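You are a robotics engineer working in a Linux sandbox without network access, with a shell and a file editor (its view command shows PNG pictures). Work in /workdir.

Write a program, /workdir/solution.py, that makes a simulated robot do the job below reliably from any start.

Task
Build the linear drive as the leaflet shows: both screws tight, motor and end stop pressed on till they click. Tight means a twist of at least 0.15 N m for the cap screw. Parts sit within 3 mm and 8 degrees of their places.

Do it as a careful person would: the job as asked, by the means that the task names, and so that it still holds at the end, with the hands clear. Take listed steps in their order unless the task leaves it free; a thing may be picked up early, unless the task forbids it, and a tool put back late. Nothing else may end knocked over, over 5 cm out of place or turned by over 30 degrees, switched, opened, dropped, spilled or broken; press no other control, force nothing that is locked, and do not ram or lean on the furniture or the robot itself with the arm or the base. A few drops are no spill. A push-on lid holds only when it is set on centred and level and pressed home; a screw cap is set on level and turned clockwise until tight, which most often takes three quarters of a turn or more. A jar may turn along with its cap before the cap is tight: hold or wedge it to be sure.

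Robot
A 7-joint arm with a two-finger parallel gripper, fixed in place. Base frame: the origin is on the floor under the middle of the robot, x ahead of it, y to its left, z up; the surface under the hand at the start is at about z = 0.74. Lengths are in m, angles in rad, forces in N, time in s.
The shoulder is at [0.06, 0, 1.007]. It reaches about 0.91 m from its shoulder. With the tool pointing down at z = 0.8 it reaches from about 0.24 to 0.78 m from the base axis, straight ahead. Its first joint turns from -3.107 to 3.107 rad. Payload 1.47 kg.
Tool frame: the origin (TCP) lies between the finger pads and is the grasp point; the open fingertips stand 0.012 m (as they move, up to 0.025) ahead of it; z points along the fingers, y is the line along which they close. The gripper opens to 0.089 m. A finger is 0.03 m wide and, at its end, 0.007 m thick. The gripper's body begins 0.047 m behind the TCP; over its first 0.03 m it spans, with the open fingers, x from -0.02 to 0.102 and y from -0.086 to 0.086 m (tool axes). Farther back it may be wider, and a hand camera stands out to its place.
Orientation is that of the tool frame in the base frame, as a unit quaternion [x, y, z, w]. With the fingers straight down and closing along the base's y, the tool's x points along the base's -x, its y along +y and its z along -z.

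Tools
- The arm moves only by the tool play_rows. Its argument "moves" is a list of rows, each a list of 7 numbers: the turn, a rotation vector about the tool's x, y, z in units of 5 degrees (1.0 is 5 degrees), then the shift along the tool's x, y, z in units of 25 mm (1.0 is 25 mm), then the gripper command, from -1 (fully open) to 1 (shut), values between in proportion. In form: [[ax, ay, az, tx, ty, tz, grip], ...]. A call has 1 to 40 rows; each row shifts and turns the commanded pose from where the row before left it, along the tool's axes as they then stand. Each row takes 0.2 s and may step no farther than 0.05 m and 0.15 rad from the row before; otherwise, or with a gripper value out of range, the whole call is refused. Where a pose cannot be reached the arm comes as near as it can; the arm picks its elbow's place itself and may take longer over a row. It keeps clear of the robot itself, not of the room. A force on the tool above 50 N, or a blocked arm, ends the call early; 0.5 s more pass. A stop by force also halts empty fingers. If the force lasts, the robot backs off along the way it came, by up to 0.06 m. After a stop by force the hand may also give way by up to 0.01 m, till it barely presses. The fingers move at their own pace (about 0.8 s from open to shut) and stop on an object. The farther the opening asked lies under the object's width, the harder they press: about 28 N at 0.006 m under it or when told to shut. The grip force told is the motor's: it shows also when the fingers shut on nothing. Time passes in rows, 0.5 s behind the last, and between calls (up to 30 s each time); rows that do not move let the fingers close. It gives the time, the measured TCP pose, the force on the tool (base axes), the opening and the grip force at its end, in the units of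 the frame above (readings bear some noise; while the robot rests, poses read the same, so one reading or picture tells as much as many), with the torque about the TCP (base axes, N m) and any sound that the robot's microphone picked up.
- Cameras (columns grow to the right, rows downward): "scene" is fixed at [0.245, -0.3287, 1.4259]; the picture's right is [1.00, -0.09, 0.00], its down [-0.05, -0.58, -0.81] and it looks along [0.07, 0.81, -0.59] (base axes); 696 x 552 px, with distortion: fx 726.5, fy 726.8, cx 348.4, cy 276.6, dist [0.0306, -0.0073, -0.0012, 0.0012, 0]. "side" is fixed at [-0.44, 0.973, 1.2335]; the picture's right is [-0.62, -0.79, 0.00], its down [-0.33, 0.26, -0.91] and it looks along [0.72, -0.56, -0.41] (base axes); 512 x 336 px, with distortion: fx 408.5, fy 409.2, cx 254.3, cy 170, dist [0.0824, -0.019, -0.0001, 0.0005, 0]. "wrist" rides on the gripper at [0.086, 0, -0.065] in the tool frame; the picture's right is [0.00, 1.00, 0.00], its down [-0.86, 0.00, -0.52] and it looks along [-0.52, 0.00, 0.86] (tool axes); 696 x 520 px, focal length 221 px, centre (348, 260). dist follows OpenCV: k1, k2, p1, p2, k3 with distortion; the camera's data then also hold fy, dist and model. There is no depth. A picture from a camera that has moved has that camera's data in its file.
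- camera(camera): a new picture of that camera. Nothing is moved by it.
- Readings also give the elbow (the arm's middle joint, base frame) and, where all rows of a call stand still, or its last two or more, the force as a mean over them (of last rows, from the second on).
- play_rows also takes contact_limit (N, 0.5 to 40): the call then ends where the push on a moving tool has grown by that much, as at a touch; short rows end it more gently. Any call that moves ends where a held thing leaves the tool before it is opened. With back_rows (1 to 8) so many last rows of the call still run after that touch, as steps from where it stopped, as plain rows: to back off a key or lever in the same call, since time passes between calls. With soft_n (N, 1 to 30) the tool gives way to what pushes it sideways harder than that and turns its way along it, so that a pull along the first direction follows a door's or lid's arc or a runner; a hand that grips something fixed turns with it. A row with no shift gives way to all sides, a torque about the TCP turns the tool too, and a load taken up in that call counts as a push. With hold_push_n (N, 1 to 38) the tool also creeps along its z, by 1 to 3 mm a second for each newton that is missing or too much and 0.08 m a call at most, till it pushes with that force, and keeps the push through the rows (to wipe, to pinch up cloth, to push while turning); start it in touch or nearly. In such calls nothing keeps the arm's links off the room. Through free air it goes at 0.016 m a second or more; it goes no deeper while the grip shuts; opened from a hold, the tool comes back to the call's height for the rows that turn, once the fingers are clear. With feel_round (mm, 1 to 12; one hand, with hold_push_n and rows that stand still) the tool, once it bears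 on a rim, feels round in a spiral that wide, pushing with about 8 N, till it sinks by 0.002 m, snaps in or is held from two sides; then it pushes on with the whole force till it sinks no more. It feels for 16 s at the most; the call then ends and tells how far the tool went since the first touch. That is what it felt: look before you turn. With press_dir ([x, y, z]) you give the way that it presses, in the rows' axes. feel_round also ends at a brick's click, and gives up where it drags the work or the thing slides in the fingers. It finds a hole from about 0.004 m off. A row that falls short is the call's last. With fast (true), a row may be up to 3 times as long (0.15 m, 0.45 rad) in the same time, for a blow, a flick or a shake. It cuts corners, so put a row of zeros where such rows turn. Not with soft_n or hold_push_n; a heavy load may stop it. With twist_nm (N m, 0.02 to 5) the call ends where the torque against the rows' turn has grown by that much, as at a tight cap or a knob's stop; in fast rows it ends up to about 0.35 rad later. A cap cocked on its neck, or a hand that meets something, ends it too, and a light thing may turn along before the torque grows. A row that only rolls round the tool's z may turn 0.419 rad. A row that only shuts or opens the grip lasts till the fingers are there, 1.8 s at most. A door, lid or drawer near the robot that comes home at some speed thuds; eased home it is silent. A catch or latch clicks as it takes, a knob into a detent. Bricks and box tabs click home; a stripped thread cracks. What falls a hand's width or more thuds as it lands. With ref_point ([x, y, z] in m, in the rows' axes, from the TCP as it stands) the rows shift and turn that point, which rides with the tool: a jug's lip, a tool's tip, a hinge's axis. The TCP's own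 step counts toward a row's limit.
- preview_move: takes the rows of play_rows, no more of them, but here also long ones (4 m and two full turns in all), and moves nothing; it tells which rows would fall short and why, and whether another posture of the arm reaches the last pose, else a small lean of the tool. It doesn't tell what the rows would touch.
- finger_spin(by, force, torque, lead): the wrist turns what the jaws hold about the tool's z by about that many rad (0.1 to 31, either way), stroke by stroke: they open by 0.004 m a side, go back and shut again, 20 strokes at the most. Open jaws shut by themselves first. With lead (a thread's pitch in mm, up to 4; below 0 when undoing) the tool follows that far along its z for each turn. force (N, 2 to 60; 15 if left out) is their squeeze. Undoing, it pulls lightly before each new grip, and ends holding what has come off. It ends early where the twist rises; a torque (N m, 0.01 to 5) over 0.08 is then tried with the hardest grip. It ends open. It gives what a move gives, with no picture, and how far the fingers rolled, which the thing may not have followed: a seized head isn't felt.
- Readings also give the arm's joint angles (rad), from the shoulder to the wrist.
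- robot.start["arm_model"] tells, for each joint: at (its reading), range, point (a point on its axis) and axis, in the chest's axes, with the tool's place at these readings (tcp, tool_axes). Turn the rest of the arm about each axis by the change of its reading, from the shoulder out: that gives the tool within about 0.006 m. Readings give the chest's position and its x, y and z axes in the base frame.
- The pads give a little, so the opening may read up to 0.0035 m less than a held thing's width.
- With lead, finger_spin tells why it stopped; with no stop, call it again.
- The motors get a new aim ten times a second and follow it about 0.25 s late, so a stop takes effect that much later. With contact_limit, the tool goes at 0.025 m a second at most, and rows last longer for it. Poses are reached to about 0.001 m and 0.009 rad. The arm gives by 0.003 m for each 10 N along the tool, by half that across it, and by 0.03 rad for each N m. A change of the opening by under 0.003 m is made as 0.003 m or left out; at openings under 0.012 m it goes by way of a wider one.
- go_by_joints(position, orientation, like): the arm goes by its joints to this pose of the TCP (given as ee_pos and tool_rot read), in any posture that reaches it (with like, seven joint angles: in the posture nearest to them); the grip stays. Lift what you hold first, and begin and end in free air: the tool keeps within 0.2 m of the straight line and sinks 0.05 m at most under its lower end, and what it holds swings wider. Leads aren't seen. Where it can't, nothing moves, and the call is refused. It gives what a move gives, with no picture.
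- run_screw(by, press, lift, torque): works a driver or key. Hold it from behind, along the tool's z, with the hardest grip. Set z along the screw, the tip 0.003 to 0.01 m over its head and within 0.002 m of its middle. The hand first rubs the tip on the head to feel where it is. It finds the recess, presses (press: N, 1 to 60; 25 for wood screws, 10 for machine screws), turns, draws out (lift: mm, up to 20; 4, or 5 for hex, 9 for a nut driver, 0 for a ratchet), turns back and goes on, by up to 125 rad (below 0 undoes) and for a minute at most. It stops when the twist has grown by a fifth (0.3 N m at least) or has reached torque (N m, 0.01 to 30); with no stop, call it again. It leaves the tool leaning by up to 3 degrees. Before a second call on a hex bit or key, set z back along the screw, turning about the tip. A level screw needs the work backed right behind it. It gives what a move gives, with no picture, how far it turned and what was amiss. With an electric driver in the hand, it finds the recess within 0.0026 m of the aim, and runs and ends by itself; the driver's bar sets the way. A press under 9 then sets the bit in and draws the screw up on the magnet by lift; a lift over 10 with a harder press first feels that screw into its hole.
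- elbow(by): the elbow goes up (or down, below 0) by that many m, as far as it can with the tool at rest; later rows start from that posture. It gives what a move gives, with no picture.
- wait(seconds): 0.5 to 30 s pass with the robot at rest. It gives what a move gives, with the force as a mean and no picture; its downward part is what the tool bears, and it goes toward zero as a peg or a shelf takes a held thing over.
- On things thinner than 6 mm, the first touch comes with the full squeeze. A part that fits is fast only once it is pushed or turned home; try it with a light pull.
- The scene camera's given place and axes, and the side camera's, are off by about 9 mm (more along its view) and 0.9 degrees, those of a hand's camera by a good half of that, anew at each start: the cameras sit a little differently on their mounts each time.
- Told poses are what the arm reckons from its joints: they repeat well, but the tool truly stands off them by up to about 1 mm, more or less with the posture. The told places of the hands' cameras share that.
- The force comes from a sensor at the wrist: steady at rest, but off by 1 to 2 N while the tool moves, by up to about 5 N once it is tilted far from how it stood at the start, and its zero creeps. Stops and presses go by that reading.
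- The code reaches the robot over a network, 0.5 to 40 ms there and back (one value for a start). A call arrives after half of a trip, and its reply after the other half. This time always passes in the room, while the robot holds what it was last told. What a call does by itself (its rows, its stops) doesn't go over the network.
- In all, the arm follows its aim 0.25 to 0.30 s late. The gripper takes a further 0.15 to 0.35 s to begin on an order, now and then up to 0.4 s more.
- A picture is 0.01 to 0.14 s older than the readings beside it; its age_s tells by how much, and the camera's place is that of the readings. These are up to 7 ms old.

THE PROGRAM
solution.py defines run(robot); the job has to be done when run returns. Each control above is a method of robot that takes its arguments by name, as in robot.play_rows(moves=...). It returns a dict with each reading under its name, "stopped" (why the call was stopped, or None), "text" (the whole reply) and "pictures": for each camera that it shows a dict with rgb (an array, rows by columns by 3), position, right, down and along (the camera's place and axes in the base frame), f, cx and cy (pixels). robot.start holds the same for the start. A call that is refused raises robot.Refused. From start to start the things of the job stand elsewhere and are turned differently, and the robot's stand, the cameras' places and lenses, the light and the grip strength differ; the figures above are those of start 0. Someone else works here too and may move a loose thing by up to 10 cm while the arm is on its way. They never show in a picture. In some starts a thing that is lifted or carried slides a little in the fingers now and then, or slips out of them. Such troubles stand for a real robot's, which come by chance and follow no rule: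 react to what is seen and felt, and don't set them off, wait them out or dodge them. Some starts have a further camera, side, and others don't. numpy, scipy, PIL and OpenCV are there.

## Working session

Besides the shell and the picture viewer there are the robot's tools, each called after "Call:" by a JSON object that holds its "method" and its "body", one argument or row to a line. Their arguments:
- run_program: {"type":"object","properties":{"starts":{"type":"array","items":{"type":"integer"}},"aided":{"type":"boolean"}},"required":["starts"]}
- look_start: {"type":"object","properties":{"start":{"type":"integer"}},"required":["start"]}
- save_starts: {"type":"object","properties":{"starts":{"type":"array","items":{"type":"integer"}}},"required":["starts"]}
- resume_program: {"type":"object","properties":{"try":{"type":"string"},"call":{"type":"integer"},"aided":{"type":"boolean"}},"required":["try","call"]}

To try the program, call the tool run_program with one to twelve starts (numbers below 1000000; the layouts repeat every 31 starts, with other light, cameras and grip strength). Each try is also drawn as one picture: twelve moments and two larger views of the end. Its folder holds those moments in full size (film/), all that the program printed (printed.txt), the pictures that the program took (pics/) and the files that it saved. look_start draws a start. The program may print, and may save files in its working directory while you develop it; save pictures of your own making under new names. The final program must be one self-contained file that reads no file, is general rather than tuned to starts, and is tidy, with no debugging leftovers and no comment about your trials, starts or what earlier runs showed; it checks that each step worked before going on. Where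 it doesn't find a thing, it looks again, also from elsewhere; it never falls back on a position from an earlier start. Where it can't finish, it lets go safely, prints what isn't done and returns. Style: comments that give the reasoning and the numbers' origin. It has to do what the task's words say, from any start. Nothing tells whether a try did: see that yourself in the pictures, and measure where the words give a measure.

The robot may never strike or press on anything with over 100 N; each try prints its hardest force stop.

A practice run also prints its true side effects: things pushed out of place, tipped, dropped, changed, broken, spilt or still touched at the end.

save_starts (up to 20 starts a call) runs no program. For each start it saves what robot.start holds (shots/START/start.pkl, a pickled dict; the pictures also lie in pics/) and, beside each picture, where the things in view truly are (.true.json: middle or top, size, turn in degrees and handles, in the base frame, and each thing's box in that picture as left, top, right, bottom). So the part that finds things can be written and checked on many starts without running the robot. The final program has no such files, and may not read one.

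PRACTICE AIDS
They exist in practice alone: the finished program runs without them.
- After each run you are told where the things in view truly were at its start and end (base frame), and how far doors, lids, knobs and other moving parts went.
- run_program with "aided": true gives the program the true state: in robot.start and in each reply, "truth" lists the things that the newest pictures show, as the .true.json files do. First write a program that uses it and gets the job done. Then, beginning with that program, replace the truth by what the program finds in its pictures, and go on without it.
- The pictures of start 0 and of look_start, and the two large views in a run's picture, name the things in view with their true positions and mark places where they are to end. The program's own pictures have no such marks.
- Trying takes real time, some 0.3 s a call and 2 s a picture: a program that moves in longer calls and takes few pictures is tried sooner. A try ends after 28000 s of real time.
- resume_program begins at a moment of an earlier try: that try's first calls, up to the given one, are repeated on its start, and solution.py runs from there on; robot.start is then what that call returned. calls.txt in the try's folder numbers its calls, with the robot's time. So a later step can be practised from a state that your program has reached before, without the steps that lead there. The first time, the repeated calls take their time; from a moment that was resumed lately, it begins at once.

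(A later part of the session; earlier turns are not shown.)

```bash
cd /workdir && cut -c1-260 runs/040_start229/log.txt | head -150
```

```text
   rough housing in its nest [(1.09, [0.3, 0.512, 0.767]), (0.51, [0.452, 0.682, 0.767])]
   rough housing in its nest [(1.14, [0.296, 0.522, 0.767]), (0.64, [0.271, 0.549, 0.767])]
86 126s surveyed; mount [ 9.2789 -0.0995  5.7382] [-0.2551 -0.2517 -0.4354]
    hous(-0.1 0.1 -0.1 key(-1.2 -0.6 -0.0 spin(-0.7 0.5 0.0 cove(-0.2 -0.1 -0.3 gear(-0.6 -0.2 0.5 moto(0.4 0.2 0.0 ring(0.2 0.0 0.0 carr(-0.7 0.1 -0.3 pini(0.5 -0.3 0.0 end (-0.2 -0.2 0.0 oran(-0.3 -0.8 0.0 blac(-0.0 -0.1 0.5 half(-0.0 0.3 0.0 half(-0.5 -0.2 
STEP 86 the black bearing
86 126s INSTALL black bearing
  86 126s pick black bearing [0.02   0.4749 0.7455] w 35 lean 0 cost 0.6
   picked w 0.0347 F 28 err (-0.1 -0.0 -0.5|0 tilt 0/0) share 0.78
    105 155s hold err (0.0 -0.4 -0.3|0 tilt 0/0) 
    109 162s inserted h -0.2 lean -0 guide (0.5 -0.7 -0.1|-0 tilt 0/0)
    inspect True 0.75 seat (0.4 -0.4 0.5|0 tilt 0/0)
STEP 113 the gears
113 167s INSTALL gear
  113 167s pick gear [0.0094 0.6388 0.7515] w 34 lean 0 cost 0.3
   picked w 0.0337 F 28 err (-0.8 -0.3 -0.5|-0 tilt 0/0) share 0.90
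    131 191s hold err (-0.3 0.5 -0.6|0 tilt 0/0) 
    140 202s inserted h -0.2 lean 0 guide (-0.4 0.2 -0.1|0 tilt 0/0)
    inspect True 0.89 seat (-0.2 0.3 0.5|0 tilt 0/0)
    gear (-0.1 0.4 0.5|0 tilt 0/0)
152 218s INSTALL pinion
  152 218s pick pinion [0.2365 0.6697 0.752 ] w 20 lean 0 cost 0.5
   picked w 0.0195 F 28 err (-0.0 0.0 -0.0|-0 tilt 0/0) share 0.85
    173 247s hold err (-0.3 0.3 -0.6|0 tilt 0/0) 
    177 252s hold err (0.1 0.2 -0.4|-1 tilt 0/1) 
    184 258s hold err (-0.0 -0.1 -0.3|-1 tilt 0/3) 
    188 264s inserted h -0.1 lean -0 guide (-0.1 0.3 -0.1|-0 tilt 0/0)
    inspect True 0.81 seat (-0.0 0.4 0.0|4 tilt 0/0)
STEP 192 the spindle
    gear (0.3 0.0 0.5|0 tilt 0/0)
204 282s INSTALL spindle
  204 282s pick spindle [0.4593 0.4455 0.835 ] w 16 lean 0 cost 0.0
   picked w 0.0155 F 28 err (-3.5 0.1 0.0|0 tilt 0/0) share 0.57
    224 308s hold err (-2.4 -2.4 20.8|0 tilt 0/0) 
    228 315s hold err (-1.5 -1.1 20.1|0 tilt 0/1) 
    235 322s hold err (-1.8 -0.7 20.1|0 tilt 0/1) 
    242 328s hold err (-1.5 -0.7 20.3|0 tilt 0/1) 
    249 335s hold err (-2.3 -2.8 23.3|0 tilt 1/1) SLID [-2.555  -0.     -3.2665] -1.0
    256 342s hold err (-1.9 -1.3 23.5|0 tilt 0/1) 
    263 350s hold err (-1.7 -1.6 23.1|0 tilt 0/1) 
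    267 354s hold err (-1.8 -0.6 23.6|0 tilt 0/1) 
    272 360s hold err (-0.9 -2.2 23.4|0 tilt 0/1) 
    279 368s hold err (-1.9 -1.0 23.8|0 tilt 0/1) 
    286 376s hold err (-1.5 -1.2 23.5|0 tilt 0/1) 
    293 384s hold err (-2.9 -0.8 19.1|0 tilt 1/1) SLID [-1.0512  0.      4.7308] -0.4
    300 392s hold err (-0.7 -1.7 18.9|0 tilt 0/1) 
    307 400s hold err (-2.8 -0.9 18.6|0 tilt 0/1) 
    312 407s hold err (-1.4 -2.1 18.6|0 tilt 0/1) 
    316 413s hold err (-2.4 -0.4 18.5|0 tilt 0/1) 
   !! 317 414s insert Trouble("the spindle won't go home")
  PUT ASIDE spindle
    319 416s hold err (-2.4 -0.7 19.2|0 tilt 0/1) 
   !! 323 420s travel Trouble('the arm has fallen short')
  PUT ASIDE spindle
    325 422s hold err (-7.2 2.2 18.4|0 tilt 0/3) 
   !! 328 425s travel Trouble('the arm has fallen short')
  PUT ASIDE spindle
    330 427s hold err (-7.2 2.7 18.6|0 tilt 1/3) 
   !! 333 430s travel Trouble('the arm has fallen short')
  PUT ASIDE spindle
    335 432s hold err (-6.7 2.5 18.2|0 tilt 0/3) 
   !! 338 435s travel Trouble('the arm has fallen short')
  PUT ASIDE spindle
    340 437s hold err (-6.8 3.0 18.2|0 tilt 0/3) 
   !! 343 440s travel Trouble('the arm has fallen short')
  PUT ASIDE spindle
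    345 442s hold err (-6.2 4.0 17.8|0 tilt 0/3) 
   !! 348 445s travel Trouble('the arm has fallen short')
  PUT ASIDE spindle
    350 447s hold err (-6.4 4.0 18.1|0 tilt 0/3) 
   !! 353 450s travel Trouble('the arm has fallen short')
  PUT ASIDE spindle
    355 452s hold err (-6.9 4.3 17.1|0 tilt 0/3) 
    359 455s hold err (-6.8 4.3 16.9|0 tilt 0/3) 
    365 460s hold err (-6.9 3.7 16.8|0 tilt 1/3) 
    369 464s hold err (-6.1 3.0 17.0|0 tilt 0/3) 
    373 467s hold err (-6.4 4.0 16.8|0 tilt 0/3) 
    380 473s hold err (-6.0 4.5 16.9|0 tilt 0/3) 
    387 479s hold err (-5.1 4.8 16.5|0 tilt 0/3) 
    392 483s hold err (-4.9 5.1 16.8|0 tilt 0/3) 
    399 490s hold err (-5.6 4.6 20.5|0 tilt 1/3) SLID [-2.451   0.     -4.0752] -0.9
    405 495s hold err (-5.6 5.4 20.8|0 tilt 0/3) 
    412 502s hold err (-5.6 5.7 20.3|0 tilt 0/4) 
    419 508s hold err (-5.7 6.2 20.5|0 tilt 0/4) 
    426 514s hold err (-4.7 6.1 20.3|0 tilt 0/4) 
    433 520s hold err (-5.2 5.9 20.3|0 tilt 0/4) 
    440 526s hold err (-4.5 6.0 20.3|0 tilt 0/4) 
    447 532s hold err (-5.0 4.4 22.7|0 tilt 0/3) 
    454 538s hold err (-4.4 4.5 22.6|0 tilt 0/2) 
    461 544s hold err (-3.5 5.8 22.5|0 tilt 0/3) 
    468 550s hold err (-3.7 5.6 22.5|0 tilt 0/4) 
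    475 556s hold err (-3.1 5.4 22.5|0 tilt 0/4) 
    480 560s hold err (-2.9 6.4 22.1|0 tilt 0/4) 
    487 566s hold err (-2.6 6.4 22.4|0 tilt 0/4) 
    494 572s hold err (-3.0 7.4 22.4|0 tilt 0/4) 
   !! 495 573s insert Trouble("the spindle won't go home")
  PUT ASIDE spindle
    497 575s hold err (-2.9 6.8 21.9|0 tilt 0/4) 
   !! 500 578s travel Trouble('the arm has fallen short')
  PUT ASIDE spindle
    502 580s hold err (-2.3 8.0 22.1|0 tilt 0/5) 
   !! 505 583s travel Trouble('the arm has fallen short')
  PUT ASIDE spindle
    507 585s hold err (-3.3 8.3 21.3|0 tilt 0/6) 
   !! 510 588s travel Trouble('the arm has fallen short')
  PUT ASIDE spindle
    512 590s hold err (-2.7 9.0 21.1|0 tilt 0/6) 
   !! 515 593s travel Trouble('the arm has fallen short')
  PUT ASIDE spindle
    517 595s hold err (-3.5 9.4 21.7|0 tilt 0/6) 
   !! 520 598s travel Trouble('the arm has fallen short')
  PUT ASIDE spindle
    522 600s hold err (-3.1 9.6 21.3|0 tilt 0/6) 
   !! 525 603s travel Trouble('the arm has fallen short')
  PUT ASIDE spindle
    527 605s hold err (-3.0 9.1 21.0|0 tilt 0/6) 
   !! 530 608s travel Trouble('the arm has fallen short')
  PUT ASIDE spindle
    532 610s hold err (-3.2 9.0 20.9|0 tilt 0/6) 
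   !! 535 613s travel Trouble('the arm has fallen short')
  PUT ASIDE spindle
    537 615s hold err (-3.5 9.8 21.6|0 tilt 0/6) 
   !! 540 618s travel Trouble('the arm has fallen short')
  PUT ASIDE spindle
    542 620s hold err (-4.1 9.8 21.3|0 tilt 0/7) 
   !! 545 623s travel Trouble('the arm has fallen short')
  PUT ASIDE spindle
    547 625s hold err (-4.2 9.5 21.1|0 tilt 0/6) 
   !! 550 628s travel Trouble('the arm has fallen short')
  PUT ASIDE spindle
    552 630s hold err (-4.0 9.8 21.2|0 tilt 0/6) 
   !! 555 633s travel Trouble('the arm has fallen short')
  PUT ASIDE spindle
    557 635s hold err (-3.7 9.3 20.5|0 tilt 0/6) 
   !! 560 638s travel Trouble('the arm has fallen short')
  PUT ASIDE spindle
    562 640s hold err (-3.5 8.8 21.1|0 tilt 0/6) 
   !! 565 643s travel Trouble('the arm has fallen short')
  PUT ASIDE spindle
    567 645s hold err (-3.1 9.2 21.0|0 tilt 0/6) 
   !! 570 648s travel Trouble('the arm has fallen short')
   !! 570 648s persist Stuck(Trouble('the arm has fallen short'))
STUCK Stuck(Trouble('the arm has fallen short'))
  PUT ASIDE spindle
    572 650s hold err (-2.9 8.9 21.0|0 tilt 0/6) 
   !! 575 653s travel Trouble('the arm has fallen short')
END 578 657.2 cpu 123 MB 296
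```

```bash
cd /workdir && cat src/a_base.py src/b_arm.py src/c_shapes.py
```

```text
"""Builds the linear drive of the leaflet.

Every part and fixture has a shape. Laying these shapes on the hand camera's pictures tells where the things are, and
the same shapes tell which grips and ways leave room for the hand. Parts go in by feel, and each step is checked by
touch, sound or a picture; a part that has slipped or has been moved is found again, set upright and taken anew.
"""
import collections
import contextlib
import functools
import itertools

import cv2
import numpy as np
from scipy.optimize import least_squares
from scipy.spatial import ConvexHull
from scipy.spatial.transform import Rotation

MM = 1e-3
DEG = np.pi / 180
TABLE = 0.74                        # height of the bench top, from the task
UP = np.array([0.0, 0.0, 1.0])
inv, norm = np.linalg.inv, np.linalg.norm


class Trouble(Exception):
    """A step went wrong in a way that a fresh look and another try may mend."""


class Stuck(Exception):
    """The job can't be finished."""


# ---------------------------------------------------------------- poses (4 x 4 matrices, also in stacks)

def wrap(angle, period=2 * np.pi):
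    return (angle + period / 2) % period - period / 2


def heading(angle):
    return np.stack([np.cos(angle), np.sin(angle), np.zeros_like(angle, dtype=float)], -1)


def pose(place=(0, 0, 0), turn=(0, 0, 0)):
    """The pose with this origin and this rotation vector."""
    place, turn = np.broadcast_arrays(np.asarray(place, float), np.asarray(turn, float))
    out = np.zeros(place.shape[:-1] + (4, 4))
    out[..., :3, :3] = Rotation.from_rotvec(turn.reshape(-1, 3).copy()).as_matrix().reshape(out[..., :3, :3].shape)
    out[..., :3, 3] = place
    out[..., 3, 3] = 1
    return out


def upright(place, yaw=0.0):
    return pose(place, np.multiply.outer(yaw, UP))


def tool_pose(place, yaw, lean=0.0):
    """Fingers down with the camera side toward yaw; a lean over 0 lifts the camera side."""
    return upright(place, yaw) @ np.diag([1.0, -1, -1, 1]) @ pose(turn=np.multiply.outer(lean, [0, 1, 0]))


def shifted(frame, by):
    return pose(by) @ frame


def apply(frame, points):
    return np.asarray(points, float) @ np.swapaxes(frame[..., :3, :3], -1, -2) + (
        frame[..., None, :3, 3] if frame.ndim > 2 else frame[:3, 3])


def yaw_of(frame):
    return np.arctan2(frame[..., 1, 0], frame[..., 0, 0])


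def tilt_of(frame):
    return np.arccos(np.clip(frame[..., 2, 2], -1, 1))


def turn_of(matrix):
    return Rotation.from_matrix(matrix[..., :3, :3]).as_rotvec()


def unit(vectors):
    return vectors / (norm(vectors, axis=-1, keepdims=True) + 1e-12)


# ---------------------------------------------------------------- the arm

OPEN = 0.0887                       # widest opening, as the gripper reads it


def fingertip(opening):
    """How far the tips stand ahead of the TCP: the fingers swing on 55 mm links (12 mm open, 25 mm at most)."""
    return np.sqrt(0.055 ** 2 - (opening / 2 - 0.0089) ** 2) - 0.030


class Arm:
    """The arm's readings, its kinematics, and moves to poses in the base frame."""

    def __init__(self, robot):
        self.robot = robot
        model = robot.start["arm_model"]
        chest = np.array(robot.start["chest position"])
        self.zero, self.limits = np.array(model["at"]), np.array(model["range"])
        self.pivots = np.array(model["point"]) + chest
        self.axes = np.array(model["axis"]) / norm(model["axis"], axis=1)[:, None]
        self.home = pose(chest + model["tcp"], turn_of(np.array(model["tool_axes"]).T))
        self.opening = OPEN
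        self.laden = 0.0                            # the width of what the fingers hold
        self.heard = ""
        self.note(robot.start)

    def note(self, reply):
        self.reply = reply
        self.pose = pose(reply["ee_pos"], Rotation.from_quat(reply["tool_rot"]).as_rotvec())
        self.joints = np.array(reply["joint angles"])
        self.force = np.array(reply.get("mean force", reply["ft_force"]))
        self.width = reply["gripper_width"]
        self.heard += str(reply.get("heard") or "") + " "
        if self.laden and (self.width < self.laden - 4 * MM or "left the tool" in (reply["stopped"] or "")):
            self.laden = 0.0
            raise Trouble("a part has slipped out of the fingers")
        return reply["stopped"]

    def bearing(self, place):
        """The direction from the shoulder to a place."""
        away = place - self.pivots[0]
        return np.arctan2(away[..., 1], away[..., 0])

    def chain(self, joints):
        """Tool poses, joint places and joint axes for a stack of joint angles."""
        frame = np.tile(np.eye(4), (len(joints), 1, 1))
        pivots, axes = [], []
        for pivot, axis, angle in zip(self.pivots, self.axes, (joints - self.zero).T):
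            pivots.append(frame[:, :3, :3] @ pivot + frame[:, :3, 3])
            axes.append(frame[:, :3, :3] @ axis)
            frame = frame @ pose(pivot, np.outer(angle, axis)) @ pose(-pivot)
        return frame @ self.home, np.stack(pivots, 1), np.stack(axes, 1)

    def solve(self, targets, seed=None):
        """Joint angles for a stack of tool poses, and what each posture costs (infinite: out of reach).

        The spare joint keeps the elbow on top, and swings it only to keep the wrist's joints off their stops.
        """
        count = len(targets)
        if seed is None:                            # the wrist may be straight or rolled either way
            rolls = np.repeat([0.0, -1.5, 1.5], count)
            targets = np.tile(targets, (3, 1, 1))
            joints = np.tile([0, 0.3, 0, 1.7, 0, 0.8, 0], (3 * count, 1))
            joints[:, 0], joints[:, 4] = self.bearing(targets[:, :3, 3]), rolls
            joints[:, 6] = wrap(joints[:, 0] - yaw_of(targets) - rolls)
        else:
            joints = np.broadcast_to(seed, (count, 7)).copy()
        for _ in range(18):
            tool, pivots, axes = self.chain(joints)
            miss = np.c_[targets[:, :3, 3] - tool[:, :3, 3], turn_of(targets @ inv(tool)) * 0.3]
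            jacobian = np.concatenate([np.cross(axes, tool[:, None, :3, 3] - pivots), axes * 0.3], 2)
            over = joints - np.clip(joints, self.limits[:, 0] + 0.5, self.limits[:, 1] - 0.5)
            pull = 9 * over + joints * [0, 0, 1, 0, 0.03, 0, 0]
            stiff = 9 * (over != 0) + np.array([0.3, 0.3, 1, 0.3, 0.3, 0.3, 0.3])
            gram = jacobian @ np.swapaxes(jacobian, 1, 2) + 1e-5 * stiff[..., None] * np.eye(7)
            step = np.linalg.solve(gram, jacobian @ miss[..., None] - 1e-5 * pull[..., None])[..., 0]
            joints += step * np.minimum(1, 0.5 / abs(step).max(1, keepdims=True, initial=1e-9))
        # The arm is stretched straight at 0.4 rad of joint 4; nearer than 0.3 rad to that it follows badly.
        good = (norm(miss, axis=1) < MM) & (abs(over).max(1) < 0.35) & (joints[:, 3] > 0.7) & (abs(joints[:, 2]) < 1)
        good &= joints[:, 1] > -1.4                 # leaning back farther, it folds onto itself
        cost = np.where(good, (pull * joints).sum(1) / 3 + np.maximum(1.1 - joints[:, 3], 0), np.inf)
        best = np.argmin(cost.reshape(-1, count), 0) * count + np.arange(count)
        return joints[best], cost[best]

    def play(self, rows, **options):
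        grip = float(np.clip(1 - 2 * self.opening / OPEN, -1, 1))
        return self.note(self.robot.play_rows(moves=[[*map(float, row), grip] for row in rows], **options))

    def line(self, target, step=0.03, **options):
        """Go straight to a pose in steps of that length and come to rest; tells why it stopped short, if it did."""
        change = inv(self.pose) @ target
        shift, turn = change[:3, 3], turn_of(change)
        count = int(np.clip(np.ceil(max(norm(shift) / step, norm(turn) / 0.1)), 1, 39))
        rows = [np.r_[turn / count / (5 * DEG), pose(turn=-turn * i / count)[:3, :3] @ shift / count / 0.025]
                for i in range(count)]
        return self.play(rows + [np.zeros(6)], **options)

    def reach(self, target):
        """The same through free air, unless the tool is there already."""
        return self.line(target) if norm((target - self.pose)[:3, 3]) > 2 * MM else None

    def rise(self, by, step=0.03, **options):
        return self.line(shifted(self.pose, UP * by), step, **options)

    def bear_down(self, force, steps):
        """Push straight down with that force, however the tool leans, while it makes these steps in the base frame."""
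        axes = self.pose[:3, :3]
        return self.play(np.c_[0 * steps, steps @ axes / 0.025], hold_push_n=force, press_dir=(-UP @ axes).tolist())

    def home_in(self, target, point=(0, 0, 0), **options):
        """Go to a pose, and mend what is left at that point of the tool's frame: aims come in steps of 0.7 mm."""
        for _ in range(4):
            miss = norm((apply(target, point) - apply(self.pose, point)) * [1, 1, 0.5])
            if miss < 0.35 * MM and norm(turn_of(target @ inv(self.pose))) < 0.6 * DEG:
                break
            if stopped := self.line(target, **options):
                return stopped

    def jump(self, joints):
        """Go by the joints, which also puts the elbow where solve wants it."""
        target = self.chain(joints[None])[0][0]
        quaternion = Rotation.from_matrix(target[:3, :3]).as_quat()
        return self.note(self.robot.go_by_joints(position=target[:3, 3].tolist(), orientation=quaternion.tolist(),
                                                 like=joints.tolist()))

    def grip(self, opening):
        self.opening = min(max(opening, 0.0), OPEN)
        return self.play([np.zeros(6)] * 2)


# ---------------------------------------------------------------- shapes, in mm, measured on the parts

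class Solid:
    """A prism between two heights; flat is the signed distance to its outline, blunt the radius of its rims.

    With no paint it is a hole.
    """

    def __init__(self, flat, low, high, paint, x=0, y=0, z=0, turn=(0, 0, 0), blunt=0):
        self.flat, self.low, self.high, self.paint, self.blunt = flat, low, high, paint, blunt
        self.frame, self.ends = pose((x, y, z), turn), (low, high)
        rays, reach = heading(np.linspace(0, 2 * np.pi, 1441))[:, :2], np.zeros(1441)
        for step in 256 * 0.5 ** np.arange(17):
            reach += step * (flat(*(rays.T * (reach + step))) < 0)
        self.outline = rays * reach[:, None]
        self.arc = np.r_[0, np.cumsum(norm(np.diff(self.outline, axis=0), axis=1))]

    def distance(self, points):
        x, y, z = ((points - self.frame[:3, 3]) @ self.frame[:3, :3]).T
        side, end = self.flat(x, y) + self.blunt, np.maximum(self.ends[0] - z, z - self.ends[1]) + self.blunt
        return np.hypot(np.maximum(side, 0), np.maximum(end, 0)) + np.minimum(np.maximum(side, end), 0) - self.blunt

    def hull(self):
        corners = self.outline[np.argmax(self.outline @ heading(np.arange(16) * np.pi / 8)[:, :2].T, 0)]
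        return apply(self.frame, np.c_[np.tile(corners, (2, 1)), np.repeat([self.low, self.high], 16)])

    def ring(self, height, gap):
        """Points round the outline at one height, about gap apart, and the outline's direction there."""
        count = max(int(self.arc[-1] / gap), 12)
        along = (np.arange(count) + 0.5) / count * self.arc[-1]
        ahead, behind = (apply(self.frame, np.c_[np.interp(s, self.arc, self.outline[:, 0]),
                                                 np.interp(s, self.arc, self.outline[:, 1]), np.full(count, height)])
                         for s in (along + 0.05, along - 0.05))
        return (ahead + behind) / 2, unit(ahead - behind)


def rod(radius, *rest, **place):
    return Solid(lambda x, y: np.hypot(x, y) - radius, *rest, **place)


def slab(half_x, half_y, *rest, corner=0.0, **place):
    def flat(x, y):
        x, y = abs(x) - half_x + corner, abs(y) - half_y + corner
        return np.hypot(np.maximum(x, 0), np.maximum(y, 0)) + np.minimum(np.maximum(x, y), 0) - corner
    return Solid(flat, *rest, **place)


def half_rod(radius, *rest):
    return Solid(lambda x, y: np.maximum(np.hypot(x + 7, y) - radius, -x - 7), *rest, x=7)


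def hexagon(half_width, *rest):
    return Solid(lambda x, y: np.hypot(x, y) * np.cos(wrap(np.arctan2(y, x), np.pi / 3)) - half_width, *rest)


def toothed(teeth, *rest):
    """A gear of module 2.5 with a tooth on its x axis: the tips stand a module above the pitch circle."""
    def flat(x, y):
        off = abs(wrap(np.arctan2(y, x) * teeth)) / np.pi
        return np.hypot(x, y) - 1.25 * teeth - np.clip((0.4 - off) * 10, -3.1, 2.3)
    return Solid(flat, *rest)


class Shape:
    """Solids added and cut in their order. It looks the same when turned by period about its z (0: by any angle)."""

    def __init__(self, *solids, period=0.0):
        self.solids, self.period = solids, period
        self.hulls, self.paints = zip(*[(solid.hull() * MM, solid.paint) for solid in solids if solid.paint])
        self.low, self.high = np.vstack(self.hulls).min(0), np.vstack(self.hulls).max(0)
        self.middle, (_, self.width, self.size) = (self.low + self.high) / 2, np.sort(self.high - self.low)
        self.flip = pose(2 * self.middle[2] * UP, (np.pi, 0, 0))
        self.gap = np.sqrt(self.size / MM) / 3                  # some hundred edge points, whatever the size
        for hole in (solid for solid in solids if not solid.paint):     # its open ends go on, else they seem lidded
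            beyond = [self.distance(hole.ring(z, 5)[0] * MM).min() for z in (hole.low - 0.5, hole.high + 0.5)]
            hole.ends = np.where(np.array(beyond) > 0, (-999, 999), (hole.low, hole.high))

    def distance(self, points):
        total = np.full(len(points), np.inf)
        for solid in self.solids:
            here = solid.distance(points / MM) * MM
            total = np.minimum(total, here) if solid.paint else np.maximum(total, -here)
        return total

    def paint(self, points):
        """The paint at each point; none outside."""
        names = np.full(len(points), "", object)
        for solid in self.solids:
            names[solid.distance(points / MM) < 0] = solid.paint or ""
        return names

    def rims(self):
        """Points on the edges and the edges' directions: of four spots round such a point, one lies in the part,
        or two of different paint."""
        found = []
        for solid in self.solids:
            for height in (solid.low, solid.high):
                points, along = solid.ring(height, self.gap)
                axis = solid.frame[:3, 2]
                spots = np.sort([self.paint((points + i * axis + j * np.cross(along, axis)) * MM)
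                                 for i in (-0.2, 0.2) for j in (-0.2, 0.2)], 0)
                keep = (spots[1] == "") & (spots[2] != spots[3])
                found.append((points[keep] * MM, along[keep]))
        return tuple(map(np.vstack, zip(*found)))

    def edges(self, eye):
        """The rims, and the lines where a wall turns away from an eye at this place."""
        found = [self.rims]
        for solid in self.solids:
            axis = solid.frame[:3, 2]
            for height, end in ((solid.low, -axis), (solid.high, axis)) if solid.blunt else ():
                points, along = solid.ring(height, self.gap / 2)
                side, out = np.cross(along, axis), unit(np.cross(along, eye / MM - points))
                keep = (out @ end) * (out * side).sum(1) > 0    # a rounded rim shows only where it is the outline
                points += solid.blunt * (out * np.sign(out @ end)[:, None] - end - side)
                found.append((points[keep] * MM, along[keep]))
            if solid.paint and solid.high - solid.low > 3 * self.gap:
                foot, along = solid.ring(solid.low, 0.3)
                facing = (np.cross(along, axis) * (eye / MM - foot)).sum(1) > 0
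                rise = np.arange(self.gap, solid.high - solid.low - self.gap / 2, self.gap)
                points = (foot[facing != np.roll(facing, 1), None] + rise[:, None] * axis).reshape(-1, 3) * MM
                points = points[abs(self.distance(points)) < 0.05 * MM]
                found.append((points, np.tile(axis, (len(points), 1))))
        return tuple(map(np.vstack, zip(*found)))

    @functools.cache
    def skin(self, gap, out=0.0):
        """Points about gap apart on the surface, or that far out from it."""
        spans = [np.arange(a - out - gap / 3, b + out + gap, gap) for a, b in zip(self.low, self.high)]
        points = np.stack(np.meshgrid(*spans), -1).reshape(-1, 3)
        points = points[abs(self.distance(points) - out) < 0.6 * gap]
        for _ in range(3):
            here = self.distance(points)
            slope = np.stack([self.distance(points + 1e-5 * axis) - here for axis in np.eye(3)], 1)
            points = points - unit(slope) * (here - out)[:, None]
        return points[abs(self.distance(points) - out) < 0.1 * MM]


def bearing(radius, height, seal_out, seal_in, bore, seal):
    return Shape(rod(radius, 1, height - 1, "steel"), rod(radius - 1, 0, height, "steel"),
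                 rod(seal_out, 0, height, seal), rod(seal_in, 0, height, "steel"), rod(bore, 0, height, None))


ALONG_X, ALONG_Y = (0, np.pi / 2, 0), (np.pi / 2, 0, 0)
SPINDLE_AXIS, PINION_AXIS = -20.0, 32.5             # on the housing's x; the gears' pitch radii add up to 52.5
SCREW_HOLES, DOWELS = [(57.3, 36.9), (-57.3, -36.9)], [(-57.3, 36.9), (57.3, -36.9)]
NEST = slab(97.5, 61.5, 0, 5, "dark"), slab(77.6, 58, 5, 17.5, "dark"), slab(69, 49, 5, 17.5, None)
HOUSING = (slab(68, 48, 5, 46.5, "light", corner=8), rod(41.1, 16, 46.5, None, SPINDLE_AXIS),
           rod(28.05, 16, 46.5, None, 32.7), *[rod(4.1, 25, 46.5, None, *at) for at in SCREW_HOLES],
           rod(18, 11, 16, None, SPINDLE_AXIS), rod(9, 16, 22, "light", PINION_AXIS),
           rod(4, 22, 32, "steel", PINION_AXIS), *[rod(3, 46.5, 54.8, "steel", *at) for at in DOWELS])
SHAPES = {
    "nest": Shape(*NEST, period=np.pi),
    "housing": Shape(*HOUSING, period=2 * np.pi),
    "housing in its nest": Shape(*NEST, *HOUSING, period=2 * np.pi),
    "leaflet": Shape(slab(210, 1, 0, 306, "print", turn=(-np.pi / 6, 0, 0)), period=2 * np.pi),
    "robot": Shape(rod(85, 0, 350, "light")),
    "spindle stand": Shape(slab(62.8, 27.8, 0, 5, "dark", 35), rod(17, 5, 47, "dark"), rod(16.5, 5, 23, "dark", 70),
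                           rod(11, 5, 47, None), rod(5, 5, 23, None, 70), period=2 * np.pi),
    "key stand": Shape(slab(55.8, 46.8, 0, 4, "blue", 0, -24.8), slab(17.4, 17.4, 4, 43.7, "blue", corner=4),
                       slab(53, 18, 4, 20, "blue", 0, -51, corner=4), rod(5, 4, 43.7, None),
                       *[rod(4.5, 4, 20, None, x, -51) for x in (-17.5, 17.5)], period=2 * np.pi),
    "black bearing": bearing(17.5, 11, 14.65, 10.4, 7.5, "dark"),
    "orange bearing": bearing(21, 12, 18, 13.2, 10, "orange"),
    "gear": Shape(toothed(28, 0, 12, "light"), rod(16.9, 12, 23, "light"), period=np.pi / 14),
    "gear hub": Shape(rod(16.9, 0, 23, "light"), hexagon(8.8, 0, 23, None), period=np.pi / 3),
    "pinion": Shape(toothed(14, 0, 12, "brass"), rod(9.8, 12, 24, "brass"), rod(4.1, 0, 24, None), period=np.pi / 7),
    "spindle": Shape(rod(8, 0, 166.5, "steel"), rod(10, 33, 61, "steel"), rod(6, 166.5, 178.7, "steel"),
                     rod(4.7, 178.7, 180, "steel")),
    "cover": Shape(slab(68, 48, 0, 5, "blue", corner=8), rod(25.7, 5, 15.3, "blue", SPINDLE_AXIS),
                   rod(22.3, 5, 11.4, "blue", PINION_AXIS), rod(21.3, 9, 15.3, None, SPINDLE_AXIS),
                   rod(13, 0, 9, None, SPINDLE_AXIS), rod(19.2, 5, 11.4, None, PINION_AXIS),
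                   rod(4.8, 0, 5, None, PINION_AXIS), *[rod(4.2, 0, 5, None, *at) for at in SCREW_HOLES],
                   *[rod(3.1, 0, 5, None, *at) for at in DOWELS], period=2 * np.pi),
    "screw": Shape(rod(4, 0, 13, "dark"), rod(6.5, 13, 21, "dark"), rod(3.3, 17, 21, None)),
    "key": Shape(slab(11, 9, -38, 38, "orange", z=97, turn=ALONG_X, corner=7, blunt=7), rod(3.2, 0, 87, "dark"),
                 period=np.pi),
    "ring": Shape(rod(23, 1.3, 8.7, "red"), rod(21.7, 0, 10, "red"), rod(10.5, 0, 10, None)),
    "half nut": Shape(half_rod(14.9, 0, 24, "brass"), half_rod(13.3, 24, 26, "brass"), rod(8.8, 0, 26, None),
                      period=2 * np.pi),
    "carriage": Shape(rod(20, 0, 33.3, "green"), rod(15.4, 0, 26, None), rod(8.8, 26, 33.3, None),
                      *[rod(5, *span, "steel", z=17, turn=ALONG_Y) for span in ((-27.5, -20), (20, 27.5))],
                      period=np.pi),
    "motor": Shape(rod(18.6, 15.5, 71, "dark"), rod(16.6, 71, 73, "dark"), rod(4, 0, 15.5, "steel"),
                   rod(6, 73, 76, "steel")),
    "end stop": Shape(rod(13, 0, 15.5, "yellow"), rod(11.2, 15.5, 18, "yellow"), rod(4.8, 0, 13, None)),
}


@functools.cache
def hand_shape(opening):
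    """The hand in the tool's frame at an opening in whole mm: body, camera, and each finger with its links."""
    half, tip = opening / 2, fingertip(opening * MM) / MM
    link = np.array([half + 12, tip - 42]), np.array([np.interp(opening, [0, 40, 89], [43, 58, 74]), -60])
    solids = [slab(24.5, 51, -90, -47, "light", 3.5, corner=12), slab(37.5, 51, -160, -85, "light", corner=30),
              slab(12, 16, -125, -88, "dark", -45),
              slab(12, 13, -24, 0, "dark", 85.5, 0, -77.7, turn=(0, -0.55, 0)),
              slab(8, 10, -56, 0, "dark", 80, 0, -95, turn=(0, 0.94, 0))]
    for side in (-1, 1):
        (y, z), (dy, dz) = link[0], link[1] - link[0]
        solids += [slab(15.5, 3.5, tip - 9, tip, "dark", 0, side * (half + 3.5)),
                   slab(15.5, 6.5, tip - 42, tip - 9, "dark", 0, side * (half + 6.5)),
                   slab(9, 11, -4, np.hypot(dy, dz) + 8, "dark", 0, side * y, z,
                        turn=(-side * np.arctan2(dy, dz), 0, 0))]
    return Shape(*solids)


class Thing:
    def __init__(self, name, where, shape=None):
        self.name, self.pose, self.shape = name, where, shape or SHAPES[name]
        self.fixed = False                          # a fixture, or a part that is built in
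        self.checked = False                        # it has been looked at from near by since it was last touched

    @property
    def middle(self):
        return apply(self.pose, self.shape.middle)

    @property
    def bottom(self):
        return apply(self.pose, np.vstack(self.shape.hulls))[:, 2].min()

    @property
    def upright(self):
        return self.pose[2, 2] > 0.999


def distance(things, points, limit):
    """From each point to the nearest of the things, up to a limit; below 0 inside one."""
    total = np.full(len(points), limit)
    for thing in things:
        local = apply(inv(thing.pose), points)
        near = ((local > thing.shape.low - limit) & (local < thing.shape.high + limit)).all(1)
        if near.any():
            total[near] = np.minimum(total[near], thing.shape.distance(local[near]))
    return total
```

```bash
cd /workdir && cat src/e_bench.py
```

```text
# ---------------------------------------------------------------- ways to hold a part

YAWS = np.arange(0, 360, 15)
PAD = 15.5                          # half the width of a finger pad, mm
SLACK = 10 * MM                     # how much wider than a part the fingers stand while they come and go
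# Tool poses in a part's frame that hold it across that width, and how much each is disliked.
Grips = collections.namedtuple("Grips", "width tools dislike")
# One of them with the fingers' opening, the number of the place to go to, and the joint angles at both ends.
Way = collections.namedtuple("Way", "cost width opening tool place take put")


def grips(width, height, leans, yaws=YAWS, x=0.0, ahead=None, bite=4.0, dislike=0.0):
    """Grips on an upright part (mm, degrees), for all these yaws and leans; the first lean is the best liked.

    The pads' lowest corner stands height over the part's foot, and ahead mm from the upright line through x; unless
    told, so far that this line enters the pads bite mm higher up.
    """
    yaw, lean = grid(yaws, leans).T * DEG
    side = np.where(lean > 0, -1, 1)
    ahead = np.minimum(PAD, bite / np.tan(abs(lean) + 1e-6)) if ahead is None else ahead
    turned = tool_pose((0, 0, 0), yaw, lean)
    corner = turned[:, :3, 0] * PAD * side[:, None] + turned[:, :3, 2] * fingertip(width * MM) / MM
    tools = shifted(turned, ([x, 0, height] + (side * ahead)[:, None] * heading(yaw) - corner) * MM)
    return Grips(width * MM, tools, dislike + 0.6 * abs(lean - lean[0]))


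class Pinch:
    """Where a part can be held, however it lies: across that width, on a line at x from height low to high (mm).

    The pads stay between the heights of window, which keeps them off wider parts of it. The line and the hand's
    yaws are meant in the part's frame, or in a frame that is given in that.
    """

    def __init__(self, width, low, high, window=(-np.inf, np.inf), yaws=YAWS, x=0.0, frame=np.eye(4)):
        self.width, self.window = width * MM, np.array(window) * MM
        self.line = apply(frame, np.linspace((x, 0, low), (x, 0, high), int(high - low) + 1) * MM)
        self.turns = pose(turn=turn_of(frame)) @ tool_pose((0, 0, 0), *grid(yaws, np.arange(-180, 180, 7.5)).T * DEG)

    def grips(self, thing, goal):
        """For each turn of the hand that suits the thing now and at its goal: the grip with the longest contact,
        and for tight spots those at either edge of the pads."""
        now = thing.pose
        tip, half = fingertip(self.width), (self.width + SLACK) / 2 + 7 * MM
        corners = grid([-PAD * MM, PAD * MM], [-half, half], [tip - 0.03, tip])
        spots = grid(np.arange(-24, 25) * MM, [0], tip + np.arange(-24, 9) * MM)     # of the line's middle
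        tools, dislikes = [], []
        for turned in self.turns:
            tilts, skew = np.pi - tilt_of(np.array([now, goal]) @ turned), abs((now @ turned)[2, 1])
            if tilts.max() > 62 * DEG or skew > 0.45:           # the hand's body or one finger would meet the bench
                continue
            tries = shifted(turned, self.line.mean(0) - spots @ turned[:3, :3].T)
            line, pads = apply(inv(tries), self.line), apply(tries, corners)
            contact = ((abs(line[..., 0]) < (PAD - 2) * MM) & (abs(line[..., 2] - tip + 0.017) < 0.016)).sum(1)
            free = (pads[..., 2].min(1) > self.window[0]) & (pads[..., 2].max(1) < self.window[1])
            for where in (now, goal):
                free &= apply(where, pads)[..., 2].min(1) > TABLE + MM
            worth = np.where(free & (contact >= 4), contact - 100 * norm(spots - [0, 0, tip - 0.012], axis=1), -np.inf)
            for pull in (0, -2, 2):
                best = np.argmax(worth + pull * spots[:, 0] / MM)
                if np.isfinite(worth[best]) and self.unhindered(thing, tries[best], goal):
                    tools.append(tries[best])
                    dislikes.append(0.3 * (tilts ** 2).sum() + skew + 4 / contact[best] + abs(pull))
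        return Grips(self.width, np.reshape(tools, (-1, 4, 4)), np.array(dislikes))

    def unhindered(self, thing, tool, goal):
        """Whether the hand gets past the part itself as it comes down on it, closes, and leaves it at its goal."""
        points = thing.shape.skin(thing.shape.width / 12)
        passing = [points - up * height for up in (thing.pose[2, :3], goal[2, :3]) for height in (0.01, 0.025, 0.045)]
        return all(distance([Thing("hand", tool, hand_shape(round(opening / MM)))], spots, MM).min() > 0
                   for opening, spots in ((self.width + 3 * MM, points), (self.width + SLACK, np.vstack(passing))))


def cages(thing):
    """Pinches across a thing's whole outline as it lies, from every side. Such a grip may turn it as it closes."""
    found = []
    for yaw in np.arctan2(thing.pose[1, 2], thing.pose[0, 2]) + np.arange(0, 180, 22.5) * DEG:
        frame = inv(thing.pose) @ upright(thing.middle, yaw)
        hull = apply(inv(frame), np.vstack(thing.shape.hulls)) / MM
        (_, left, low), (_, right, high) = hull.min(0), hull.max(0)
        if (right - left) * MM + SLACK < OPEN:
            centred = frame @ pose((0, (left + right) / 2 * MM, 0))
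            found.append(Pinch(right - left, low, high, yaws=(0, 180), frame=centred))
    return found


# ---------------------------------------------------------------- getting about, looking and gripping

@functools.cache
def hand_points(opening):
    """Points on the hand, and the berth each needs: none at the fingertips, 5 mm from the knuckles on."""
    points = np.vstack([hand_shape(opening).skin(0.01), hand_shape(opening).rims[0]])
    return points, np.interp(points[:, 2] - fingertip(opening * MM), [-0.05, -0.012], [5 * MM, 0])


class Bench:
    """What stands where, and how the hand gets about among it."""

    def __init__(self, robot):
        self.robot, self.arm = robot, Arm(robot)
        self.told_mount = self.mount = inv(self.arm.pose) @ camera_pose(robot.start["pictures"]["wrist"])
        self.things = [Thing("robot", pose([*self.arm.pivots[0][:2], TABLE]))]
        self.things[0].fixed = True
        self.floor = 0.95                           # till the bench has been seen: over the spindle's top
        self.top = None                             # the bench top's outline
        self.held = self.hold = self.likeness = None        # the thing in the hand, its pose there, and its look
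        self.opening = OPEN                         # how far the fingers open to let go of it
        self.strayed = []                           # things that are not where they were believed to be

    def others(self, *these):
        return [thing for thing in self.things if thing not in these]

    @staticmethod
    def expect(stopped):
        if stopped:
            raise Trouble("the hand met something")

    # -- room for the hand

    def outline(self, opening=None):
        """Points on the hand and the berth each needs: empty at that opening, or as it is now, with what it holds."""
        points, berth = hand_points(round(min(opening or self.arm.width, OPEN) / MM))
        if self.held and not opening:
            load = apply(self.hold, self.held.shape.skin(self.held.shape.size / 12))
            if self.held.name == "key":             # its handle is held so deep that it can slide far and yet stay
                load = np.vstack([load, load + (0, 0, 0.018)])
            points, berth = np.vstack([points, load]), np.r_[berth, np.zeros(len(load))]
        return points, berth

    def clearance(self, tools, joints, opening=None, skip=()):
        """For a stack of tool poses, the room at the fingertips and the room round all else; below 0 it collides."""
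        points, berth = self.outline(opening)
        things, points = self.others(*skip), apply(tools, points)
        room = distance(things, points.reshape(-1, 3), 0.025).reshape(len(tools), -1) - berth
        height = points[..., 2] - self.floor - berth
        room = np.minimum(room, np.where((berth > 0) | (opening is None), height, np.where(height > 0, 1, -1)))
        # The wrist and forearm, as balls of 6 cm radius from the flange to the elbow.
        pivots = self.arm.chain(joints)[1]
        balls = np.concatenate([apply(tools, [[0, 0, -0.2], [0, 0, -0.24]]),
                                np.linspace(pivots[:, 5], pivots[:, 3], 6, axis=1)], 1)
        links = np.minimum(distance([t for t in things if t.name != "robot"], balls.reshape(-1, 3), 0.1),
                           balls[..., 2].ravel() - TABLE + 0.01).reshape(len(tools), -1).min(1) - 0.06
        return room[:, berth == 0].min(1), np.minimum(room[:, berth > 0].min(1), links)

    def rate(self, tools, opening, rise, skip=()):
        """What it costs to come down to each of these poses from rise above, and the joint angles there."""
        flat = tools.reshape(-1, 4, 4)
        _, first, back = np.unique(flat.round(4) + 0.0, axis=0, return_index=True, return_inverse=True)
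        joints, cost = self.arm.solve(flat[first])
        heights = np.linspace(0, rise, int(rise / 0.03) + 2)
        for height in heights:
            alive = np.flatnonzero(np.isfinite(cost))
            for some in np.array_split(alive, len(alive) // 40 + 1) if len(alive) else ():
                raised = shifted(flat[first[some]], UP * height)
                angles, strain = self.arm.solve(raised, joints[some])
                room = np.array(self.clearance(raised, angles, opening, skip))
                crowding = (np.clip(1 - room / 0.012, 0, 1) ** 2).sum(0)
                sight = apply(raised, np.linspace(self.mount[:3, 3], (0.025, 0, 0), 12)).reshape(-1, 3)
                blind = (distance(self.others(*skip), sight, 0.01) < 6 * MM).reshape(len(some), -1).any(1)
                cost[some] += np.where(room.min(0) > 0, (strain + crowding + blind) / len(heights), np.inf)
        back = back.reshape(tools.shape[:-2])
        return cost[back], joints[back]

    def lowest(self, tools):
        """How high the lowest point of the hand and its load is."""
        return apply(tools, self.outline()[0])[..., 2].min(-1)

    def routes(self, target):
        """Ways to a pose as chains of poses, the best first: up, across to a spot by the target, up, and over it.

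        A load is kept low for as much of the way as can be, so that it comes to no harm if it slips.
        """
        arm, found = self.arm, []
        now, then = self.lowest(arm.pose), self.lowest(target)
        inward = -heading(arm.bearing(target[:3, 3]))
        asides = [np.zeros(3), 0.05 * inward, 0.12 * inward]
        if self.held:
            asides += [*0.08 * heading(YAWS[::2] * DEG), *0.14 * heading(YAWS[::2] * DEG)]
        for level in self.floor + np.array([0.025, 0.045, 0.07, 0.095, 0.125, 0.16, 0.21, 0.26]):
            for drawn in (0, 0.08):
                up = shifted(arm.pose, UP * max(level - now, 0) - drawn * heading(arm.bearing(arm.pose[:3, 3])))
                over = shifted(target, UP * max(level - then, 0))
                for aside in asides:
                    via = shifted(target if aside.any() else over, aside + UP * (level - then) * aside.any())
                    chain = np.array([arm.pose, up, via, shifted(over, aside), over, target])
                    heights = chain[:, 2, 3] + np.repeat([now - arm.pose[2, 3], then - target[2, 3]], [2, 4])
                    risk = (heights[1:] + heights[:-1]) / 2 - TABLE + 0.03 if self.held else 1
                    legs = norm(np.diff(chain[:, :3, 3], axis=0), axis=1)
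                    found.append(((legs * risk).sum() * (1 + 5 * drawn), chain))
        return [chain for _, chain in sorted(found, key=lambda pair: pair[0])]

    def hops(self, chain, joints):
        """Joint angles that take the hand across from the second pose of a chain to its third, and the room left."""
        arm = self.arm
        ends, cost = arm.solve(chain[1:], np.array([arm.joints] + [joints] * 4))
        if not np.isfinite(cost[1:]).all() or norm(arm.chain(ends[:1])[0][0] - chain[1]) > 2 * MM:
            return None, -1
        # The joints give the hand's turn on the way; its place follows an arc round the shoulder.
        count = int(abs((ends[1] - ends[0]) * [2, 1, 1, 1, 1, 1, 0.7]).max() / 0.8) + 1
        seeds = np.linspace(ends[0], ends[1], count + 1)
        tools, places = arm.chain(seeds)[0], chain[1:3, :3, 3]
        bearing, reach, low = np.linspace(*np.c_[np.unwrap(arm.bearing(places)), norm(
            (places - arm.pivots[0])[:, :2], axis=1), self.lowest(chain[1:3])], count + 1).T
        tools[:, :2, 3] = (arm.pivots[0] + reach[:, None] * heading(bearing))[:, :2]
        stops, cost = arm.solve(shifted(tools, np.outer(low - self.lowest(tools), UP)), seeds)
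        stops = np.where(np.isfinite(cost)[:, None] & (abs(stops - seeds).max(1, keepdims=True) < 0.7), stops, seeds)
        stops[[0, -1]] = ends[:2]
        swing = np.linspace(stops[:-1], stops[1:], 9, axis=1).reshape(-1, 7)
        room = np.min(self.clearance(arm.chain(swing)[0], swing))
        # The straight legs may be as tight as the places where the way begins and ends.
        for start, end, angles in ((chain[0], chain[1], ends[0]), (chain[5], chain[4], ends[4]),
                                   (chain[4], chain[3], ends[3]), (chain[3], chain[2], ends[2])):
            if room > 4 * MM and norm(end - start) > MM:
                leg = shifted(start, np.linspace(0, (end - start)[:3, 3], 10))
                tight = np.min(self.clearance(leg, np.tile(angles, (10, 1))), 0)
                room = room if tight.min() > min(tight[0], 6 * MM) - 2 * MM else min(room, tight.min())
        return stops[1:], room

    def travel(self, target, joints):
        """Go to a pose and a posture like these joint angles, on the first route that leaves 12 mm of room."""
        arm, best = self.arm, (4 * MM, None, None)
        for chain in self.routes(target):
            stops, room = self.hops(chain, joints)
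            best = max(best, (room, chain, stops), key=lambda route: route[0])
            if room > 0.012:
                break
        _, chain, stops = best
        if chain is None:
            raise Trouble("there is no free way for the hand")
        self.expect(arm.reach(chain[1]))
        for angles in stops:
            try:
                self.expect(arm.jump(angles))
            except self.robot.Refused:              # rows may still follow the same path
                for stop in arm.chain(np.linspace(arm.joints, angles, 5)[1:])[0]:
                    self.expect(arm.line(stop))
        arm.play([np.zeros(6)])
        for stop in chain[3:]:
            self.expect(arm.reach(stop))
        if norm(arm.pose - target) > 0.05 or norm((arm.pose - target)[:3, 3]) > 6 * MM:
            raise Trouble("the arm has fallen short")

    # -- looking

    def shoot(self, picture=None):
        picture = picture or self.robot.camera(camera="wrist")["pictures"]["wrist"]
        # The camera's axes are told with one more digit than the tool's turn.
        tool = self.arm.pose = pose(self.arm.pose[:3, 3], turn_of(camera_pose(picture) @ inv(self.told_mount)))
        shot = Shot(picture, tool, self.mount, [Thing("hand", tool, hand_shape(round(self.arm.width / MM)))])
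        for thing in self.others(*self.strayed):    # bare bench where a thing stood: someone has moved it
            if not thing.fixed and norm(thing.middle - shot.camera[:3, 3]) < 0.4:
                spots = apply(thing.pose, thing.shape.skin(thing.shape.width / 8, -MM))
                if (shot.look_up(spots) == 0).mean() > 0.6:
                    self.strayed.append(thing)
        return shot

    def lose(self, thing, why):
        if thing not in self.strayed:
            self.strayed.append(thing)
        raise Trouble(why)

    def views(self, point, reach, count, leans=(5, 30, -15), seen=(), skip=()):
        """Shots of a point from reach away, from directions that differ; the point lies clear of the fingers."""
        yaw, lean = grid(YAWS, leans).T * DEG
        tools = tool_pose((0, 0, 0), yaw, lean)
        tools = shifted(tools, point - apply(tools, apply(self.mount, [[0, -0.2 * reach, reach]]))[:, 0])
        eyes = (tools @ self.mount)[:, :3, 3]
        sight = np.linspace(point, eyes, 24, axis=1)[:, 4:].reshape(-1, 3)
        cost, joints = self.rate(tools, self.arm.width + 0.02, 0.02)
        cost += 2 * (distance(self.others(*skip), sight, 0.01) < 5 * MM).reshape(len(tools), -1).any(1)
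        shots = []
        while len(shots) < count and np.isfinite(cost).any():
            alike = sum(np.exp(-(norm(eyes - s.camera[:3, 3], axis=1) / (0.7 * reach)) ** 2) for s in [*seen, *shots])
            best = np.argmin(cost + 0.08 * abs(joints - self.arm.joints).max(1) + 1.5 * alike)
            cost[best] = np.inf
            with contextlib.suppress(Trouble):
                self.travel(tools[best], joints[best])
                shots.append(self.shoot())
        return shots

    # -- gripping

    def pick(self, thing, way):
        """Take a thing that way and lift it clear. It is measured anew on the way down."""
        arm, others = self.arm, self.others(thing)
        arm.grip(way.opening)
        self.travel(shifted(thing.pose @ way.tool, UP * 0.05), way.take)
        seen = Thing(thing.name, thing.pose)
        share = settle(seen, [self.shoot()], others, 5 * MM)
        if self.strayed:
            raise Trouble(f"the {self.strayed[0].name} has been moved")
        if share > 0.45:
            # A low camera tells distance and yaw badly: unless the thing has moved, they stay as seen from above.
            aside, change = arm.pose[:3, 1], seen.middle - thing.middle
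            low = arm.pose[2, 0] < -0.4 and norm(change) < 4 * MM and norm(turn_of(seen.pose @ inv(thing.pose))) < 0.15
            thing.pose = shifted(thing.pose, aside * (change @ aside) * [1, 1, 0]) if low else seen.pose
        elif not thing.checked:
            self.lose(thing, f"the {thing.name} is not where it was")
        target, thing.checked = thing.pose @ way.tool, False
        self.expect(arm.home_in(shifted(target, UP * 0.045)))
        arm.line(target, 5 * MM, contact_limit=4)
        if arm.pose[2, 3] - target[2, 3] > 2 * MM:
            arm.rise(0.05)
            self.lose(thing, f"the fingers met something on their way to the {thing.name}")
        arm.grip(0)
        if not -4.5 * MM < arm.width - way.width < 3 * MM:      # the pads give by up to 3.5 mm
            arm.grip(way.opening)
            arm.rise(0.05)
            self.lose(thing, f"the fingers did not close on the {thing.name}")
        # The fingers have drawn the thing to their middle; the picture tells what is left of that.
        self.things.remove(thing)
        shot, hold = self.shoot(), inv(arm.pose) @ thing.pose
        thing.pose = arm.pose @ shifted(hold, [0, -(hold @ way.tool)[1, 3], 0])
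        across = pose(thing.middle, turn_of(arm.pose @ pose(turn=(0, 0, np.pi / 2))))
        fit(thing, [shot], others, free=(1, 0, 0, 0, 0, 0), pivot=across)
        self.held, self.hold, self.likeness = thing, inv(arm.pose) @ thing.pose, Likeness(shot, thing, others)
        self.opening, arm.laden = way.opening, arm.width
        points = apply(thing.pose, thing.shape.skin(thing.shape.width / 8))
        clear = (h for h in np.arange(0.02, 0.2, 0.01) if distance(others, points + UP * h, 0.01).min() > 6 * MM)
        self.expect(arm.rise(next(clear, 0), 0.01))

    def check_hold(self):
        """Take a shot, and follow the held thing if it has slid."""
        shot = self.shoot()
        self.hold = self.likeness.follow(self.hold, shot)
        return shot

    def let_go(self):
        thing, self.held, self.arm.laden = self.held, None, 0.0
        thing.pose = self.arm.pose @ self.hold
        self.things.append(thing)
        self.arm.grip(self.opening)
        return thing
```

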